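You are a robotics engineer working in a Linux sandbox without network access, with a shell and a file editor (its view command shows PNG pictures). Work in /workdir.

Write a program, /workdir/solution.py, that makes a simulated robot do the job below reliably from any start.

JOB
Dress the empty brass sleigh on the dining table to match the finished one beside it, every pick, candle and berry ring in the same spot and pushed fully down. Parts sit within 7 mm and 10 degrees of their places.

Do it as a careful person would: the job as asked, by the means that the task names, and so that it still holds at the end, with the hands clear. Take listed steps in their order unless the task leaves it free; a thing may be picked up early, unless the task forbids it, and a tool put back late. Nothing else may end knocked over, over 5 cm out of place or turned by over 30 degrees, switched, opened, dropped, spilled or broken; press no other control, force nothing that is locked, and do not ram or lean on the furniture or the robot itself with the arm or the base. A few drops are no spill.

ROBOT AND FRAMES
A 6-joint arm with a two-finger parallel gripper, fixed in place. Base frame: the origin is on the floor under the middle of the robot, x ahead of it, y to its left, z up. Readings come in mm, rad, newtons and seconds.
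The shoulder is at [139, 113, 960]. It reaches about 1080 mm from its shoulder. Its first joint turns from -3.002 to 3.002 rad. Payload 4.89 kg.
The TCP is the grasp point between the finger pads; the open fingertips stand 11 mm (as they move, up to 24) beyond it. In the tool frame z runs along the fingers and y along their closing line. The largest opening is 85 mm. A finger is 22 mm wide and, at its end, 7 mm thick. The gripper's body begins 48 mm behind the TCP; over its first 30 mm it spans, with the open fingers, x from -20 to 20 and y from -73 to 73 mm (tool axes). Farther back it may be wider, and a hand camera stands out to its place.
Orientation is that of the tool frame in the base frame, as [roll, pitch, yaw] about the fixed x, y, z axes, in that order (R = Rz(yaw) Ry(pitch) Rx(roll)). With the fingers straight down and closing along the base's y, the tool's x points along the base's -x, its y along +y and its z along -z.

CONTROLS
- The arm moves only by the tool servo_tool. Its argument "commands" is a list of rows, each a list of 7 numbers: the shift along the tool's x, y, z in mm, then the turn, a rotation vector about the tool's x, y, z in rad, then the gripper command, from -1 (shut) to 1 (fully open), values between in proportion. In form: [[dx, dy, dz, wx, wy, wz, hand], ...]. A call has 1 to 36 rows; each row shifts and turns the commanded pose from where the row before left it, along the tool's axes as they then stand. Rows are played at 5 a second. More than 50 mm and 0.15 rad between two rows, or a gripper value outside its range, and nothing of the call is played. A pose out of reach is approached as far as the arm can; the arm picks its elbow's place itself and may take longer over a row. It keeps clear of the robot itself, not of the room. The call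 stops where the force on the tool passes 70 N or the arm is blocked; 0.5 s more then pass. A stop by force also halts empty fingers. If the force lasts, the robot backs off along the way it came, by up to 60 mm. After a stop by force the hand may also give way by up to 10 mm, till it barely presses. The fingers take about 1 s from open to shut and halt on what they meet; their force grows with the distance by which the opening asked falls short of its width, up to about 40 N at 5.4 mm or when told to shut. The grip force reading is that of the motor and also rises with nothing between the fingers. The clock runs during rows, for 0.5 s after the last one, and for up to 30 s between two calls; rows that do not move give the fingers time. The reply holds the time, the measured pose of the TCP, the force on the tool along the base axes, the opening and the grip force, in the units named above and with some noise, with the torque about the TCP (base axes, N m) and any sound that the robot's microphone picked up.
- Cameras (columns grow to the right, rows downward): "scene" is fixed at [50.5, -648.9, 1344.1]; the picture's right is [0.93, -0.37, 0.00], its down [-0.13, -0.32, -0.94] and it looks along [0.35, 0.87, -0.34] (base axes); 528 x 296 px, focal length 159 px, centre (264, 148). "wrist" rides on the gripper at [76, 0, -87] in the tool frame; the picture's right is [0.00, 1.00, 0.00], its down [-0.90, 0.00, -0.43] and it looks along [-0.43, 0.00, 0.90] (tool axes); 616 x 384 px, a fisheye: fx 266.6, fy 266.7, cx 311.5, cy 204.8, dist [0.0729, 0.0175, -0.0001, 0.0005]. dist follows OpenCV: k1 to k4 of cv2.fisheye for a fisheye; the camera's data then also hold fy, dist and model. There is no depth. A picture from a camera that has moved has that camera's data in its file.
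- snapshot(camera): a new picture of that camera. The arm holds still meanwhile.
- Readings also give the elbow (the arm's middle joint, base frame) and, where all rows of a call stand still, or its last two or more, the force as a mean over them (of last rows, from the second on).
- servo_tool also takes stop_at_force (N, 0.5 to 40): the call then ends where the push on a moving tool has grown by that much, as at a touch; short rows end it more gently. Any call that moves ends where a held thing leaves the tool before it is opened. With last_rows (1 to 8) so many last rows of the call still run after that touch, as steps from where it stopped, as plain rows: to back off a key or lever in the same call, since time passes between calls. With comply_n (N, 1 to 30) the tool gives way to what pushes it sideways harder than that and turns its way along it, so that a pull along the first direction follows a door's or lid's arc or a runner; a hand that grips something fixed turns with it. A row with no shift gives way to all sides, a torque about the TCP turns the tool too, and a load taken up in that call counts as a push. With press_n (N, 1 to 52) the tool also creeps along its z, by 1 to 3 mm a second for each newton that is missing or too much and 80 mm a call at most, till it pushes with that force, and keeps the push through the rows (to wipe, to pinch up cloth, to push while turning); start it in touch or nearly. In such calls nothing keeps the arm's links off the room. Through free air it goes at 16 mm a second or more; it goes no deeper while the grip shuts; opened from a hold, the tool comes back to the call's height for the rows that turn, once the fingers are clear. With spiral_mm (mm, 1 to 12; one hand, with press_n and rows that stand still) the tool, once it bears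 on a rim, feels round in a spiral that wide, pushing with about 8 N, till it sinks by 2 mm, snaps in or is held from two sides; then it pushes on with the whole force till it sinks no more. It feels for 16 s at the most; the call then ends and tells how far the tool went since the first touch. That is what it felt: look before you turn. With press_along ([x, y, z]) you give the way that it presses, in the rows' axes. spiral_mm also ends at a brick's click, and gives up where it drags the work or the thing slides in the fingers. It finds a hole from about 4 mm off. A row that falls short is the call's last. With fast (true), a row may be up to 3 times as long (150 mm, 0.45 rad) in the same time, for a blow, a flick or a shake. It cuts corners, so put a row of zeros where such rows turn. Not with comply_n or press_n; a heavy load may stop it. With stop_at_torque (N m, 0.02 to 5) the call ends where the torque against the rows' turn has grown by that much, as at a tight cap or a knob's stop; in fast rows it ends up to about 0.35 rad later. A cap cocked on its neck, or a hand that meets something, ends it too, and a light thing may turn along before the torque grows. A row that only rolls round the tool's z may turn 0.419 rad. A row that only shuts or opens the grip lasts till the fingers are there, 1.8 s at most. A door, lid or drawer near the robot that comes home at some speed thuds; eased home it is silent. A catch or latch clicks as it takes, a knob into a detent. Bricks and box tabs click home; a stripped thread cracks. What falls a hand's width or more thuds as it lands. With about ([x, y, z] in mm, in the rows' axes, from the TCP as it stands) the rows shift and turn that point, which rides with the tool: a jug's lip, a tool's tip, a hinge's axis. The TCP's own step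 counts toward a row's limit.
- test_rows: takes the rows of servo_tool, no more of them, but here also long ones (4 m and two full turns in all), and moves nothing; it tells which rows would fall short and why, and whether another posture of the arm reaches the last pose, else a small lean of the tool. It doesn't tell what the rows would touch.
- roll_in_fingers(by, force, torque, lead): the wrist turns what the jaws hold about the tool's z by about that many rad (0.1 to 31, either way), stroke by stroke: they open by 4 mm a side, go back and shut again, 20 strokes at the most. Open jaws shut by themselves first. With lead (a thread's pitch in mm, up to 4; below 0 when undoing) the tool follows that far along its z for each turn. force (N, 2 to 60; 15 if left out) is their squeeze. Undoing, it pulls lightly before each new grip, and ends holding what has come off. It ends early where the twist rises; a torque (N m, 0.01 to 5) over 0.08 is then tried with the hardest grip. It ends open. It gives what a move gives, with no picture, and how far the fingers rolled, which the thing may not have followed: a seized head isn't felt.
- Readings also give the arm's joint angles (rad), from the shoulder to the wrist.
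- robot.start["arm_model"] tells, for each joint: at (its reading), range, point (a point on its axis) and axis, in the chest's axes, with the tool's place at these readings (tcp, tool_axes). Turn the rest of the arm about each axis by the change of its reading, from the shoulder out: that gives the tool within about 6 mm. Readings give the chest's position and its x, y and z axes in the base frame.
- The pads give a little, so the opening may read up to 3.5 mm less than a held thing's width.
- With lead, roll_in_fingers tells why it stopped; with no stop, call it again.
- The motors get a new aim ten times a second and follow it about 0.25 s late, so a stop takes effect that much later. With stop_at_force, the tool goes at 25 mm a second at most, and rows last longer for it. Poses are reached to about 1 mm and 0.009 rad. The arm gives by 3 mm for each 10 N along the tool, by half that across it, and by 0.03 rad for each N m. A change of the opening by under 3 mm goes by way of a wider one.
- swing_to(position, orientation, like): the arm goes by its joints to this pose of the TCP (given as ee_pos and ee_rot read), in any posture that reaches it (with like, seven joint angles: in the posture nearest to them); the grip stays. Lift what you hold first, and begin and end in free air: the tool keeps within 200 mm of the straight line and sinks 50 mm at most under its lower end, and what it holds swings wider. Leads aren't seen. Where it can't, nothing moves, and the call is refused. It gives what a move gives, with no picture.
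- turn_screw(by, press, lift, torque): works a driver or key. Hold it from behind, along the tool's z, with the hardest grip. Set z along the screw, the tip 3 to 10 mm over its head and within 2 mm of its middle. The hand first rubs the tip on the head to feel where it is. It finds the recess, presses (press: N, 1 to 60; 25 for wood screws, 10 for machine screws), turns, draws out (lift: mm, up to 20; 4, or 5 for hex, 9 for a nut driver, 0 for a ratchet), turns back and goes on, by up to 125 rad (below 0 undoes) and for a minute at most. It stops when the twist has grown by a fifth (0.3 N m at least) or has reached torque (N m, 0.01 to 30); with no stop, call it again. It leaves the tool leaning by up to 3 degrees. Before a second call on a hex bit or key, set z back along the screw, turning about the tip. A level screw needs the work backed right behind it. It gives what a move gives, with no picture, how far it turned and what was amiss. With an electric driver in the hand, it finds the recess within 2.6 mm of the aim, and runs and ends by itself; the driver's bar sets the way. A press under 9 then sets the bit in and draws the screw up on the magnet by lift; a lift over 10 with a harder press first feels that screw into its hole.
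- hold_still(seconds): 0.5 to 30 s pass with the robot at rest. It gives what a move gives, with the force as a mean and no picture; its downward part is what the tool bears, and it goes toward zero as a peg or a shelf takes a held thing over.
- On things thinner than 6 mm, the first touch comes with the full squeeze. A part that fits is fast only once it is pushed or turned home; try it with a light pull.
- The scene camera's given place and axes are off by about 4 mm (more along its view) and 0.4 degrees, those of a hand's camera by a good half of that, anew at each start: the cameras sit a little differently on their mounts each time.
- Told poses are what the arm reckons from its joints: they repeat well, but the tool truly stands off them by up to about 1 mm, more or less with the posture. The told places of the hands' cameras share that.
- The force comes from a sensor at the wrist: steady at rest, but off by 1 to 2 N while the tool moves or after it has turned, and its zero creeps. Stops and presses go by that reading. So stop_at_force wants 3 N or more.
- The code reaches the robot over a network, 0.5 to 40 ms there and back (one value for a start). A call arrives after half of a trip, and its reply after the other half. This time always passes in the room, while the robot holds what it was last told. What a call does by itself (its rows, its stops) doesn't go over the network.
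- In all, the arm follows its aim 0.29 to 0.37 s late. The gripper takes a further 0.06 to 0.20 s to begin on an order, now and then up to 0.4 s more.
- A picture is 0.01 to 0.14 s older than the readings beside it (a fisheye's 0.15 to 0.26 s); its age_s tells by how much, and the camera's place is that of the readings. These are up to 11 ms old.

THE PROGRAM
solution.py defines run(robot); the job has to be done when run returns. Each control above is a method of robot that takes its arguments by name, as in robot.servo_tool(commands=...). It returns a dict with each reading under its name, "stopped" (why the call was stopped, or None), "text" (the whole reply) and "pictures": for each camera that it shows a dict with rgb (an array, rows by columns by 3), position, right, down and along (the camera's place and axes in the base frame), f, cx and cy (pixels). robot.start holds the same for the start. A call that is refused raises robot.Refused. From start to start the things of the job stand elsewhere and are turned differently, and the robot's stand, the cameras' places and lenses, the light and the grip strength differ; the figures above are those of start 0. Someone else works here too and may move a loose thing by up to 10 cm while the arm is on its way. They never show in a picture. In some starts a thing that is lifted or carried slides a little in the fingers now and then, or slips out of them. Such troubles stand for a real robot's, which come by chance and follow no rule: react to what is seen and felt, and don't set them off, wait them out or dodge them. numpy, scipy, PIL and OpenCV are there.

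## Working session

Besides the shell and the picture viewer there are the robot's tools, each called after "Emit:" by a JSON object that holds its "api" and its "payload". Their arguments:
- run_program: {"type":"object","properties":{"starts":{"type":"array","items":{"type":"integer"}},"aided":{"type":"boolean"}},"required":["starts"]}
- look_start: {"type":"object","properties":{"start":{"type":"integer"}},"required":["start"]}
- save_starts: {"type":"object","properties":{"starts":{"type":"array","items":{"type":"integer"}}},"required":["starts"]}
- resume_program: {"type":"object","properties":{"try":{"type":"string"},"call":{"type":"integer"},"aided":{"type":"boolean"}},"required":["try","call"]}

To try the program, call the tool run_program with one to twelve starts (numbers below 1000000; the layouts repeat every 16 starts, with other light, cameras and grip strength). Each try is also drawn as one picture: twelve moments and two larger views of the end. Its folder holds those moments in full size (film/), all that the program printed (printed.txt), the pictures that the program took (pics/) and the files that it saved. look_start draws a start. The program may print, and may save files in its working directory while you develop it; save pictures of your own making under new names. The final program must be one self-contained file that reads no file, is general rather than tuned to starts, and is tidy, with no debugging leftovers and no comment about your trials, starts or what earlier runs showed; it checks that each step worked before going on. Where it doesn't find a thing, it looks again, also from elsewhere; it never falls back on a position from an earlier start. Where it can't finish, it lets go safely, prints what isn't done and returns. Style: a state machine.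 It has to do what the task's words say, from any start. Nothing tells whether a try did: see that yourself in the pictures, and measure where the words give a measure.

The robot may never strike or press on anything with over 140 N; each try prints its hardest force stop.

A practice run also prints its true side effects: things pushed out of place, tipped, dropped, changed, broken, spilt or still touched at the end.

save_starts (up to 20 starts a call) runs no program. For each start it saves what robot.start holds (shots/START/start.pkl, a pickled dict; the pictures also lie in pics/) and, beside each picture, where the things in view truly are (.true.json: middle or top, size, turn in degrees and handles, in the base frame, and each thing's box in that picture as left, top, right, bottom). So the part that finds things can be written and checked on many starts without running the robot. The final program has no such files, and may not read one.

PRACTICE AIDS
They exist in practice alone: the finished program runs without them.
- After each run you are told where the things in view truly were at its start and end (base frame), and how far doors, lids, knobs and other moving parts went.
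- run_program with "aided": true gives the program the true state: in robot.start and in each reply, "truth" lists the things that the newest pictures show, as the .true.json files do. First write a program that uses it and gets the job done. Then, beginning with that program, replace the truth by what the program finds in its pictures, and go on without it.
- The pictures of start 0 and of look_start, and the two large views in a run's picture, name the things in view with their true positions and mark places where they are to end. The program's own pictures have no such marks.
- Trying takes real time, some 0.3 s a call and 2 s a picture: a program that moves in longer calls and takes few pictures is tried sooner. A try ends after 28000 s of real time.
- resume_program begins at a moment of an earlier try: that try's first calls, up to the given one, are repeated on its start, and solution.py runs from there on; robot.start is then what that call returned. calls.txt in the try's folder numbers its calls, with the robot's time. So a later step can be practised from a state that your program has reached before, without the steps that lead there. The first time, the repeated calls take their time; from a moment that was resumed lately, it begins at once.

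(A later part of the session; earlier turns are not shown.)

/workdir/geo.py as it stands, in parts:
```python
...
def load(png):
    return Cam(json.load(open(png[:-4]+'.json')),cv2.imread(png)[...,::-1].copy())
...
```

View /workdir/v/a.png

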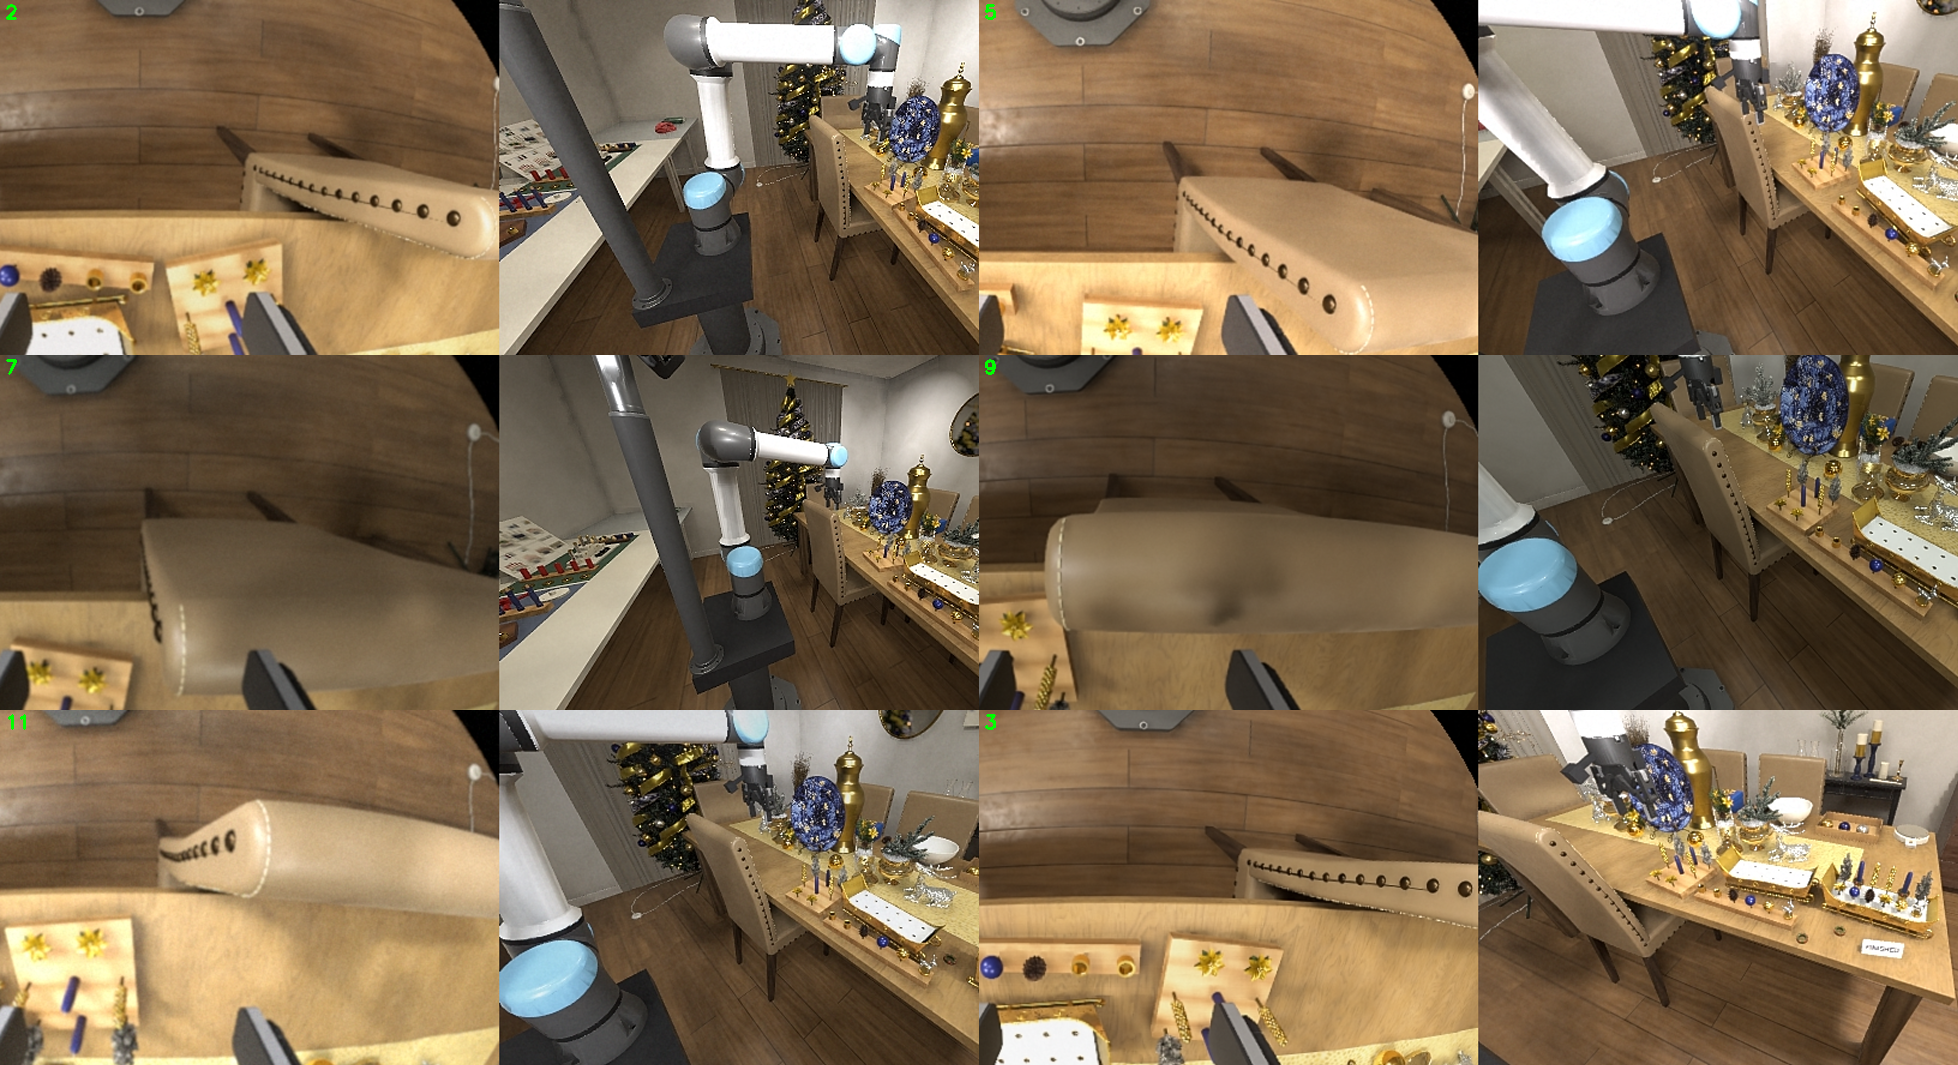

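```bash
cd /workdir; ls -la; ls runs; cat geo.py; cat devlib.py; cat mk.sh; cat data.py; cat sh.py; cat mont.py
```

```text
total 96
drwxr-xr-x  7 agent agent 4096 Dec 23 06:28 .
drwxr-xr-x 22 root  root  4096 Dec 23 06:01 ..
-rw-r--r--  1 agent agent 2328 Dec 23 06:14 ba.py
-rw-r--r--  1 agent agent  449 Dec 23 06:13 data.py
-rw-r--r--  1 agent agent 2334 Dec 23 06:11 devlib.py
-rw-r--r--  1 agent agent 1797 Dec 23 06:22 e.py
-rw-r--r--  1 agent agent 1409 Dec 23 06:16 exp1.py
-rw-r--r--  1 agent agent 1099 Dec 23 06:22 exp2.py
-rw-r--r--  1 agent agent  698 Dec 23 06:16 expbase.py
-rw-r--r--  1 agent agent 2625 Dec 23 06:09 geo.py
-rw-r--r--  1 agent agent    0 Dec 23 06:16 log.txt
-rwxr-xr-x  1 agent agent  153 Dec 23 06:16 mk.sh
-rw-r--r--  1 agent agent  820 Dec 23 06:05 mont.py
drwxr-xr-x  2 agent agent 4096 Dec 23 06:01 pics
drwxr-xr-x 22 agent agent 4096 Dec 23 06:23 runs
-rw-r--r--  1 agent agent  318 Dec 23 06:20 sh.py
drwxr-xr-x 18 agent agent 4096 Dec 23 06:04 shots
-rw-r--r--  1 agent agent 8591 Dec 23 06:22 solution.py
drwxr-xr-x  3 agent agent 4096 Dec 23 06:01 start0
-rw-r--r--  1 agent agent  888 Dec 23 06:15 t1.py
-rw-r--r--  1 agent agent  966 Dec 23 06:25 t2.py
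-rw-r--r--  1 agent agent  386 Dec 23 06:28 t3.py
drwxr-xr-x  2 agent agent 4096 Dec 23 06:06 v
002_start1
003_start0
004_start0
004_start1
004_start2
004_start3
004_start4
004_start5
004_start6
004_start7
005_start10
005_start11
005_start12
005_start13
005_start14
005_start15
005_start8
005_start9
006_start9
007_start9
import numpy as np, cv2, json, pickle, glob
from scipy.spatial.transform import Rotation as Rot
class Cam:
    def __init__(s,d,rgb=None):
        s.rgb=d.get('rgb') if rgb is None else rgb
        s.p=np.array(d['position'],float); s.R=np.array([d['right'],d['down'],d['along']],float)
        u,_,vt=np.linalg.svd(s.R); s.R=u@vt
        s.f=d['f']; s.fy=d.get('fy',s.f); s.cx=d['cx']; s.cy=d['cy']; s.k=d.get('dist')
    def proj(s,P):
        c=(np.asarray(P,float)-s.p)@s.R.T
        if s.k is None: return np.stack([s.cx+s.f*c[...,0]/c[...,2],s.cy+s.fy*c[...,1]/c[...,2]],-1)
        r=np.hypot(c[...,0],c[...,1])+1e-9; t=np.arctan2(r,c[...,2]); t2=t*t;k=s.k
        d=t*(1+t2*(k[0]+t2*(k[1]+t2*(k[2]+t2*k[3]))))/r
        return np.stack([s.cx+s.f*d*c[...,0],s.cy+s.fy*d*c[...,1]],-1)
    def ray(s,uv):
        uv=np.asarray(uv,float); x=(uv[...,0]-s.cx)/s.f; y=(uv[...,1]-s.cy)/s.fy
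        if s.k is None:
            v=np.stack([x,y,np.ones_like(x)],-1); v/=np.linalg.norm(v,axis=-1,keepdims=True); return v@s.R
        d=np.hypot(x,y)+1e-9; t=d.copy(); k=s.k
        for _ in range(8):
            t2=t*t; t=t-(t*(1+t2*(k[0]+t2*(k[1]+t2*(k[2]+t2*k[3]))))-d)/(1+t2*(3*k[0]+t2*(5*k[1]+t2*(7*k[2]+9*t2*k[3]))))
        return np.stack([np.sin(t)*x/d,np.sin(t)*y/d,np.cos(t)],-1)@s.R
    def onz(s,uv,z):
        r=s.ray(uv); return s.p+r*((z-s.p[2])/r[...,2])[...,None]
    def warp(s,P):
        uv=s.proj(P).astype(np.float32)
        return cv2.remap(s.rgb,uv[...,0],uv[...,1],cv2.INTER_CUBIC)
    def top(s,x0,x1,y0,y1,z,res=1.):
        X,Y=np.meshgrid(np.arange(x0,x1,res),np.arange(y0,y1,res),indexing='ij')
        return s.warp(np.stack([X,Y,np.full_like(X,z)],-1))
def load(png):
    return Cam(json.load(open(png[:-4]+'.json')),cv2.imread(png)[...,::-1].copy())
def tri(cams,uvs):
    A=np.zeros((3,3));b=np.zeros(3)
    for c,uv in zip(cams,uvs):
        r=c.ray(uv); M=np.eye(3)-np.outer(r,r); A+=M; b+=M@c.p
    return np.linalg.solve(A,b)
DOWN=np.diag([-1.,1,-1])
def orient(yaw=0,tilt=0):
    return Rot.from_euler('z',yaw,degrees=True).as_matrix()@Rot.from_euler('y',-tilt,degrees=True).as_matrix()@DOWN
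def arm(p,R):
    a=R[:,2]; W=np.array(p)-242*a; B=np.array([60,0,960.]); d=W-B
    q1=np.arctan2(d[1],d[0])-np.arcsin(134/np.hypot(d[0],d[1])); u=np.array([np.cos(q1),np.sin(q1),0]); v=np.array([-u[1],u[0],0])
    e=np.cross(a,v); e/=np.linalg.norm(e); W1=W-100*e
    r,h=(W1-B)@u,(W1-B)[2]; D=np.hypot(r,h)
    al=np.arctan2(h,r)+np.arccos(np.clip((425**2+D*D-392**2)/(2*425*D),-1,1))
    return dict(D=D,q1=q1,W=W,W1=W1,W0=W1-127*v,elbow=B+425*(np.cos(al)*u+np.sin(al)*np.array([0,0,1]))+7*v)
import numpy as np, pickle, json
from scipy.spatial.transform import Rotation as Rot
LOG=open('log.txt','w')
DOWN=np.diag([-1.,1,-1])
def orient(yaw=0,tilt=0):
    return Rot.from_euler('z',yaw,degrees=True).as_matrix()@Rot.from_euler('y',-tilt,degrees=True).as_matrix()@DOWN
def grip_cmd(w): return float(np.clip(w/42.5-1,-1,1))
class Arm:
    def __init__(s,robot):
        s.robot=robot; s.r=robot.start; s.g=1.0 if s.r['opening']>80 else grip_cmd(s.r['opening']); s.shots=[]; s.truth=robot.start.get('truth')
    @property
    def p(s): return np.array(s.r['ee_pos'],float)
    @property
    def R(s): return Rot.from_euler('xyz',s.r['ee_rot']).as_matrix()
    def log(s,tag):
        r=s.r; extra=[l for l in r['text'].split('\n') if l.split(':')[0] not in ('t','ee_pos','ee_rot','wrist_force','wrist_torque','opening','grip_force','joint angles','elbow','chest position','chest axes',"joints allow a turn about the tool's z of")]
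        print(tag,'t',r['t'],'p',r['ee_pos'],'rot',r['ee_rot'],'F',r['wrist_force'],'T',r['wrist_torque'],'open',r['opening'],r['grip_force'],r['stopped'] or '',extra or '',file=LOG,flush=True)
    def rows(s,rows,tag='',**k):
        s.r=s.robot.servo_tool(commands=[[float(x) for x in r] for r in rows],**k); s.log(tag); return s.r
    def move(s,p,R=None,w=None,step=45,still=0,tag='',**k):
        if w is not None: s.g=grip_cmd(w)
        p0,R0=s.p,s.R
        if R is None: R=R0
        rv=Rot.from_matrix(R0.T@R).as_rotvec(); d=np.array(p)-p0
        n=int(max(1,np.ceil(np.linalg.norm(d)/step),np.ceil(np.linalg.norm(rv)/0.14)))
        rows=[];Rk=R0
        for _ in range(n):
            rows.append([*(Rk.T@d/n),*(rv/n),s.g]); Rk=Rk@Rot.from_rotvec(rv/n).as_matrix()
        rows+=[[0]*6+[s.g]]*still
        return s.rows(rows,tag=f'{tag} ->{np.round(p,1).tolist()}',**k)
    def grip(s,w,n=2):
        s.g=grip_cmd(w); return s.rows([[0]*6+[s.g]]*n,tag=f'grip {w}')
    def snap(s,tag='',cam='wrist'):
        r=s.robot.snapshot(camera=cam); d=dict(r['pictures'][cam]); d['tag']=tag; d['ee_pos']=s.r['ee_pos']; d['ee_rot']=s.r['ee_rot']; d['opening']=s.r['opening']; d['truth']=r.get('truth')
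        s.truth=r.get('truth'); s.shots.append(d); return d
    def save(s): pickle.dump(s.shots,open('shots.pkl','wb'))
    def things(s,name): return [t for t in s.truth if t['name']==name]
#!/bin/bash
# dev build: geo + ba + devlib + experiment
( cat geo.py; sed -n '2,/^if __name__/p' ba.py | sed '$d'; cat devlib.py; cat $1 ) > solution.py
import pickle,glob,numpy as np
from geo import *
def shots(s):
    return pickle.load(open(glob.glob(f'/workdir/runs/00[45]_start{s}/shots.pkl')[0],'rb'))
import json
def truth(s):
    T={}
    for c in ('scene','wrist'):
        for t in json.load(open(f'/workdir/shots/{s}/pics/000_{c}.true.json'))['things']:
            T[(t['name'],tuple(t['centre']))]=t
    return list(T.values())
def named(s,n): return [t for t in truth(s) if t['name']==n]
import sys,pickle
from mont import *
S=pickle.load(open(sys.argv[1]+'/shots.pkl','rb'))
idx=eval(sys.argv[2]); crop=eval(sys.argv[5]) if len(sys.argv)>5 else None
mont([S[i]['rgb'][::-1,::-1,::-1].copy() for i in idx],'v/a.png',int(sys.argv[3]),float(sys.argv[4]),crop=crop,labels=[f"{i} {S[i]['tag']}" for i in idx])
import sys, cv2, numpy as np
def mont(files, out, cols=2, scale=1.0, crop=None, labels=None):
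    ims=[]
    for i,f in enumerate(files):
        im=cv2.imread(f) if isinstance(f,str) else f
        if crop: im=im[crop[1]:crop[3],crop[0]:crop[2]]
        im=cv2.resize(im,None,fx=scale,fy=scale,interpolation=cv2.INTER_CUBIC)
        cv2.putText(im,str(labels[i] if labels else i),(5,18),0,0.6,(0,255,0),2)
        ims.append(im)
    h=max(i.shape[0] for i in ims); w=max(i.shape[1] for i in ims)
    ims=[cv2.copyMakeBorder(i,0,h-i.shape[0],0,w-i.shape[1],0) for i in ims]
    while len(ims)%cols: ims.append(np.zeros_like(ims[0]))
    cv2.imwrite(out,np.vstack([np.hstack(ims[i:i+cols]) for i in range(0,len(ims),cols)]))
if __name__=='__main__':
    mont(sys.argv[4:],sys.argv[1],int(sys.argv[2]),float(sys.argv[3]))
```

```bash
cd /workdir; cat ba.py; cat expbase.py; ls shots/0 shots/0/pics; cat shots/0/pics/000_wrist.json; python3 -c "
import json
d=json.load(open('shots/0/pics/000_wrist.true.json'))
print(json.dumps(d)[:3000])"
```

```text
from data import *
from scipy.optimize import least_squares
GRID=np.array([[a,b] for a in (-28,28) for b in (-120,-72,-24,24,72,120)],float)
def holes(x,y,z,yaw,sa=1,sb=1):
    c,s=np.cos(yaw),np.sin(yaw); G=GRID*[sa,sb]
    return np.c_[x+c*G[:,0]-s*G[:,1],y+s*G[:,0]+c*G[:,1],np.full(12,z)]
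def dots(rgb):
    g=rgb[...,2].astype(np.float32)
    bg=cv2.morphologyEx(cv2.GaussianBlur(g,(0,0),1),cv2.MORPH_CLOSE,cv2.getStructuringElement(cv2.MORPH_ELLIPSE,(21,21)))
    d=1-g/np.maximum(bg,1)
    m=((bg>110)&(d>0.2)).astype(np.uint8)
    n,l,st,ce=cv2.connectedComponentsWithStats(m)
    out=[]
    for i in range(1,n):
        x,y,w,h,a=st[i]
        if not(5<=a<400) or x<3 or y<3: continue
        sl=np.s_[y-2:y+h+2,x-2:x+w+2]
        dd=d[sl]; wgt=np.clip(dd/dd.max()-0.15,0,0.5)*(cv2.dilate((l[sl]==i).astype(np.uint8),np.ones((3,3),np.uint8)))
        Y,X=np.mgrid[:dd.shape[0],:dd.shape[1]]
        out.append([x-2+(wgt*X).sum()/wgt.sum(),y-2+(wgt*Y).sum()/wgt.sum()])
    return np.array(out)
def fix(c,h):
    import copy; d=copy.copy(c); d.p=c.p+h[:3]@c.R; d.R=Rot.from_rotvec(h[3:6]).as_matrix()@c.R
    if len(h)>6: d.f=c.f*(1+h[6]); d.fy=c.fy*(1+h[6])
    return d
def solve(cams,x0,nh=6,scale=False):
    D=[dots(c.rgb) for c in cams]
    x=np.r_[x0,np.zeros(nh),[1,1] if scale else []]
    for tol in (7,3,1.5):
        H=holes(*x[:4],*x[4+nh:]); M=[]
        for c,d in zip(cams,D):
            uv=fix(c,x[4:4+nh]).proj(H); e=np.linalg.norm(uv[:,None]-d[None],axis=2); j=e.argmin(1); ok=e.min(1)<tol
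            M.append((np.where(ok)[0],d[j[ok]]))
        def res(x):
            H=holes(*x[:4],*x[4+nh:])
            return np.concatenate([(fix(c,x[4:4+nh]).proj(H[i])-d).ravel() for c,(i,d) in zip(cams,M)]+[x[4:7]/2*.3,x[7:10]/.004*.3])
        r=least_squares(res,x,loss='soft_l1',f_scale=.5,x_scale='jac'); x=r.x
    return x,r,M
if __name__=='__main__':
  np.set_printoptions(precision=3,suppress=True,linewidth=200)
  for s in range(16):
    t=named(s,'brass sleigh')[0]; yaw=np.radians((t['yaw']%180)-90)
    cams=[Cam(d) for d in shots(s)]; cams=[cams[i] for i in (0,1,2,6,7,8,9,10)]
    x,r,M=solve(cams,[*t['centre'][:2],825,yaw],7,True)
    print(s,x[:2]-t['centre'][:2],round(x[2],2),round(np.degrees(x[3]-yaw),2),x[4:7],np.degrees(x[7:10]),x[10:],round(r.fun.std(),2),sum(len(m[0]) for m in M))
Z=np.array([0,0,1.])
def calibrate(a):
    a.move([a.p[0],a.p[1],1150]); a.move([600,-200,1120],orient(0,10)); a.move([640,-250,1080],orient(0,15),still=1); a.snap('global')
    T=a.truth; t=a.things('brass sleigh')[0]; c=np.array([*t['centre'][:2],825.]); yaw=(t['yaw']%180)-90
    cams=[]
    for yw,tl,d in ((0,0,210),(-60,5,210),(-30,35,220),(0,35,190),(0,35,280),(30,25,230),(60,5,220),(0,10,300)):
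        R=orient(yaw+yw,tl); look=R@np.array([-0.2,0,0.98])
        a.move(c-d*look-R@np.array([76,0,-87.]),R,still=2); cams.append(Cam(a.snap('cal')))
    x,r,M=solve(cams,[*c,np.radians(yaw)])
    print('cal',np.round(x,4).tolist(),r.fun.std(),[len(m[0]) for m in M],file=LOG)
    return T,x
shots/0:
pics
start.pkl

shots/0/pics:
000_scene.json
000_scene.png
000_scene.true.json
000_wrist.json
000_wrist.png
000_wrist.true.json
{"position": [503.0, -200.8, 1191.3], "right": [0.0004, 1.0, -0.0004], "down": [0.9026, -0.0002, 0.4306], "along": [0.4306, -0.0005, -0.9026], "f": 266.6, "cx": 311.5, "cy": 204.8, "fy": 266.7, "dist": [0.0729, 0.0175, -0.0001, 0.0005], "model": "fisheye", "age_s": 0.174}{"time_s": 0.0, "things": [{"name": "brass sleigh", "centre": [942.0, -311.0, 822.0], "size": [362.0, 118.0, 125.0], "yaw": -90.0, "tilt": 0, "foot_top_z": [760.0, 885.0], "box": [197, 278, 354, 361]}, {"name": "poinsettia pick", "centre": [746.0, 76.0, 797.0], "size": [45.0, 45.0, 64.0], "yaw": -82.0, "tilt": 0, "foot_top_z": [765.0, 829.0], "box": [453, 226, 477, 250]}, {"name": "poinsettia pick", "centre": [757.0, -4.0, 797.0], "size": [45.0, 45.0, 64.0], "yaw": -82.0, "tilt": 0, "foot_top_z": [765.0, 829.0], "box": [413, 233, 438, 254]}, {"name": "berry spike", "centre": [817.0, 120.0, 835.0], "size": [18.0, 18.0, 140.0], "yaw": -82.0, "tilt": 1, "foot_top_z": [765.0, 905.0], "box": [462, 254, 501, 304]}, {"name": "berry spike", "centre": [836.0, -29.0, 835.0], "size": [18.0, 18.0, 140.0], "yaw": -82.0, "tilt": 1, "foot_top_z": [765.0, 905.0]}, {"name": "snowy fir pick", "centre": [891.0, 129.0, 842.0], "size": [40.0, 40.0, 153.0], "yaw": -82.0, "tilt": 1, "foot_top_z": [764.0, 919.0], "box": [457, 280, 493, 321]}, {"name": "short taper", "centre": [826.0, 46.0, 819.0], "size":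 [18.0, 18.0, 108.0], "yaw": -82.0, "tilt": 0, "foot_top_z": [765.0, 873.0]}, {"name": "short taper", "centre": [900.0, 56.0, 819.0], "size": [18.0, 18.0, 108.0], "yaw": -82.0, "tilt": 0, "foot_top_z": [765.0, 873.0]}, {"name": "snowy fir pick", "centre": [911.0, -19.0, 842.0], "size": [40.0, 40.0, 153.0], "yaw": -82.0, "tilt": 1, "foot_top_z": [764.0, 919.0], "box": [390, 293, 421, 351]}, {"name": "candle cup", "centre": [795.0, -110.0, 790.0], "size": [27.0, 27.0, 49.0], "yaw": -98.0, "tilt": 0, "foot_top_z": [766.0, 815.0], "box": [353, 249, 370, 268]}, {"name": "candle cup", "centre": [785.0, -176.0, 790.0], "size": [27.0, 27.0, 49.0], "yaw": -98.0, "tilt": 0, "foot_top_z": [766.0, 815.0], "box": [317, 245, 333, 264]}, {"name": "cone pick", "centre": [775.0, -242.0, 804.0], "size": [35.0, 35.0, 77.0], "yaw": -98.0, "tilt": 0, "foot_top_z": [766.0, 843.0], "box": [276, 241, 297, 266]}, {"name": "ball pick", "centre": [765.0, -309.0, 800.0], "size": [36.0, 36.0, 68.0], "yaw": -98.0, "tilt": 0, "foot_top_z": [766.0, 834.0], "box": [238, 237, 259, 260]}, {"name": "ball pick", "centre": [755.0, -375.0, 800.0], "size": [36.0, 36.0, 68.0], "yaw": -98.0, "tilt": 0, "foot_top_z": [766.0, 834.0], "box": [200, 232, 222, 252]}, {"name": "reindeer pick", "centre": [745.0, -443.0, 813.0], "size": [35.0, 30.0, 95.0], "yaw": -98.0, "tilt": 2, "foot_top_z": [766.0, 861.0], "box": [156, 223, 189, 258]}, {"name": "berry ring", "centre": [780.0, -516.0, 765.0], "size": [36.0, 36.0, 10.0], "yaw": 164.0, "tilt": 0, "foot_top_z": [760.0, 770.0], "box": [149, 228, 167, 246]}]}
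```

View /workdir/start0/pics/000_wrist.png

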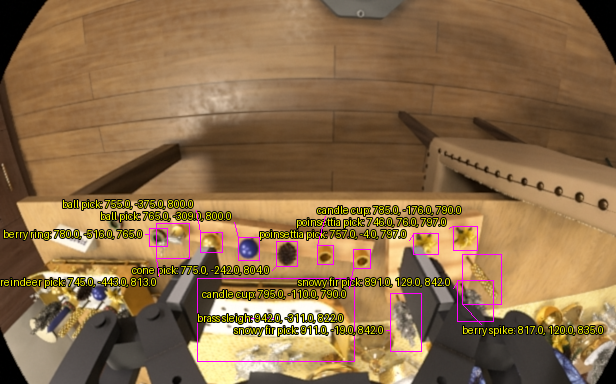

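```bash
cd /workdir; python3 sh.py runs/005_start9 "range(0,11)" 3 1; cat exp1.py; cat e.py
```

```text
def run(robot):
    a=Arm(robot); T,x=calibrate(a); H=holes(*x[:4]); yaw=np.degrees(x[3])
    #name, index, hole, grip height of TCP, pre-open, tilt
    plan=[('snowy fir pick',0,11,140,60,30),('berry spike',0,9,135,40,30),('candle cup',0,10,52,45,30),('ball pick',0,4,54,50,30),('cone pick',0,3,60,50,30),('poinsettia pick',0,5,64,60,30),('reindeer pick',0,0,70,60,30)]
    for name,i,h,gh,w,tl in plan:
        t=[t for t in T if t['name']==name][i]; tip=np.array([*t['centre'][:2],t['foot_top_z'][0]])
        R=orient(t['yaw']+90,tl); g=tip+gh*Z
        a.move([a.p[0],a.p[1],1030]); a.move([g[0],g[1],1030],R,w=w); a.move(g+60*Z,R,still=2); a.snap(name+' above')
        a.move(g,R,step=20,still=2,stop_at_force=8); a.snap(name+' at')
        a.grip(0,4); a.snap(name+' gripped')
        a.move(a.p+12*Z,still=3,tag='lift'); a.move(g+50*Z,R,still=3); a.snap(name+' lifted')
        a.move([g[0],g[1],1030],R)
        R=orient(yaw,tl); p=H[h]+gh*Z
        a.move([p[0],p[1],1030],R); a.move(p+15*Z,R,still=2); a.move(p+4*Z,R,still=3); a.snap(name+' hover')
        for k in range(9):
            r=a.move(p-(3*k+1)*Z,R,still=3,stop_at_force=15,tag='insert')
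            if r['stopped'] or r['wrist_force'][2]>14: break
        a.snap(name+' in')
        a.grip(w,3); a.move(a.p+60*Z,still=2); a.snap(name+' done')
        print(name,H[h],[q for q in a.truth if q['name']==name],file=LOG)
        a.save()
Z=np.array([0,0,1.])
def calibrate(a):
    a.move([a.p[0],a.p[1],1150]); a.move([600,-200,1120],orient(0,10)); a.move([640,-250,1080],orient(0,15),still=1); a.snap('global')
    T=a.truth; t=a.things('brass sleigh')[0]; c=np.array([*t['centre'][:2],825.]); yaw=(t['yaw']%180)-90
    cams=[]
    for yw,tl,d in ((0,0,210),(-60,5,210),(-30,35,220),(0,35,190),(0,35,280),(30,25,230),(60,5,220),(0,10,300)):
        R=orient(yaw+yw,tl); look=R@np.array([-0.2,0,0.98])
        a.move(c-d*look-R@np.array([76,0,-87.]),R,still=2); cams.append(Cam(a.snap('cal')))
    x,r,M=solve(cams,[*c,np.radians(yaw)])
    print('cal',np.round(x,4).tolist(),r.fun.std(),[len(m[0]) for m in M],file=LOG)
    return T,x
def run(robot):
    a=Arm(robot); T,x=calibrate(a); H=holes(*x[:4]); yaw=np.degrees(x[3])
    name,i,h,gh,w,tl=('candle cup',0,10,54,45,30)
    t=[t for t in T if t['name']==name][i]; tip=np.array([*t['centre'][:2],t['foot_top_z'][0]])
    R=orient(t['yaw']+90,tl); g=tip+gh*Z
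    a.move([a.p[0],a.p[1],1000]); a.move([g[0],g[1],1000],R,w=w); a.move(g+60*Z,R,still=2)
    a.move(g,R,step=20,still=2,stop_at_force=8); a.grip(0,4); a.move(g+100*Z,R)
    R=orient(yaw,tl); p=H[h]+gh*Z
    a.move(p+50*Z,R); a.move(p+10*Z,R,still=2)
    for k in range(4): a.rows([[0]*6+[-1]]*2,tag='zero')
    for k in range(6): a.move(p+10*Z,R,still=1,tag='same')
    for k in range(6): a.rows([[0,.3,0,0,0,0,-1]]+[[0]*6+[-1]]*2,tag='y+.3')
    for k in range(6): a.rows([[0,-1,0,0,0,0,-1]]+[[0]*6+[-1]]*2,tag='y-1')
    for k in range(6): a.rows([[*(a.R.T@Z*(3 if k%2 else -3)),0,0,0,-1]]+[[0]*6+[-1]]*2,tag='z3')
    for k in range(4): a.rows([[*(a.R.T@Z*(1 if k%2 else -1)),0,0,0,-1]]*5+[[0]*6+[-1]]*2,tag='z5slow',stop_at_force=5)
    for k in range(2): a.r=robot.hold_still(seconds=1); a.log('hold')
    a.save()
```

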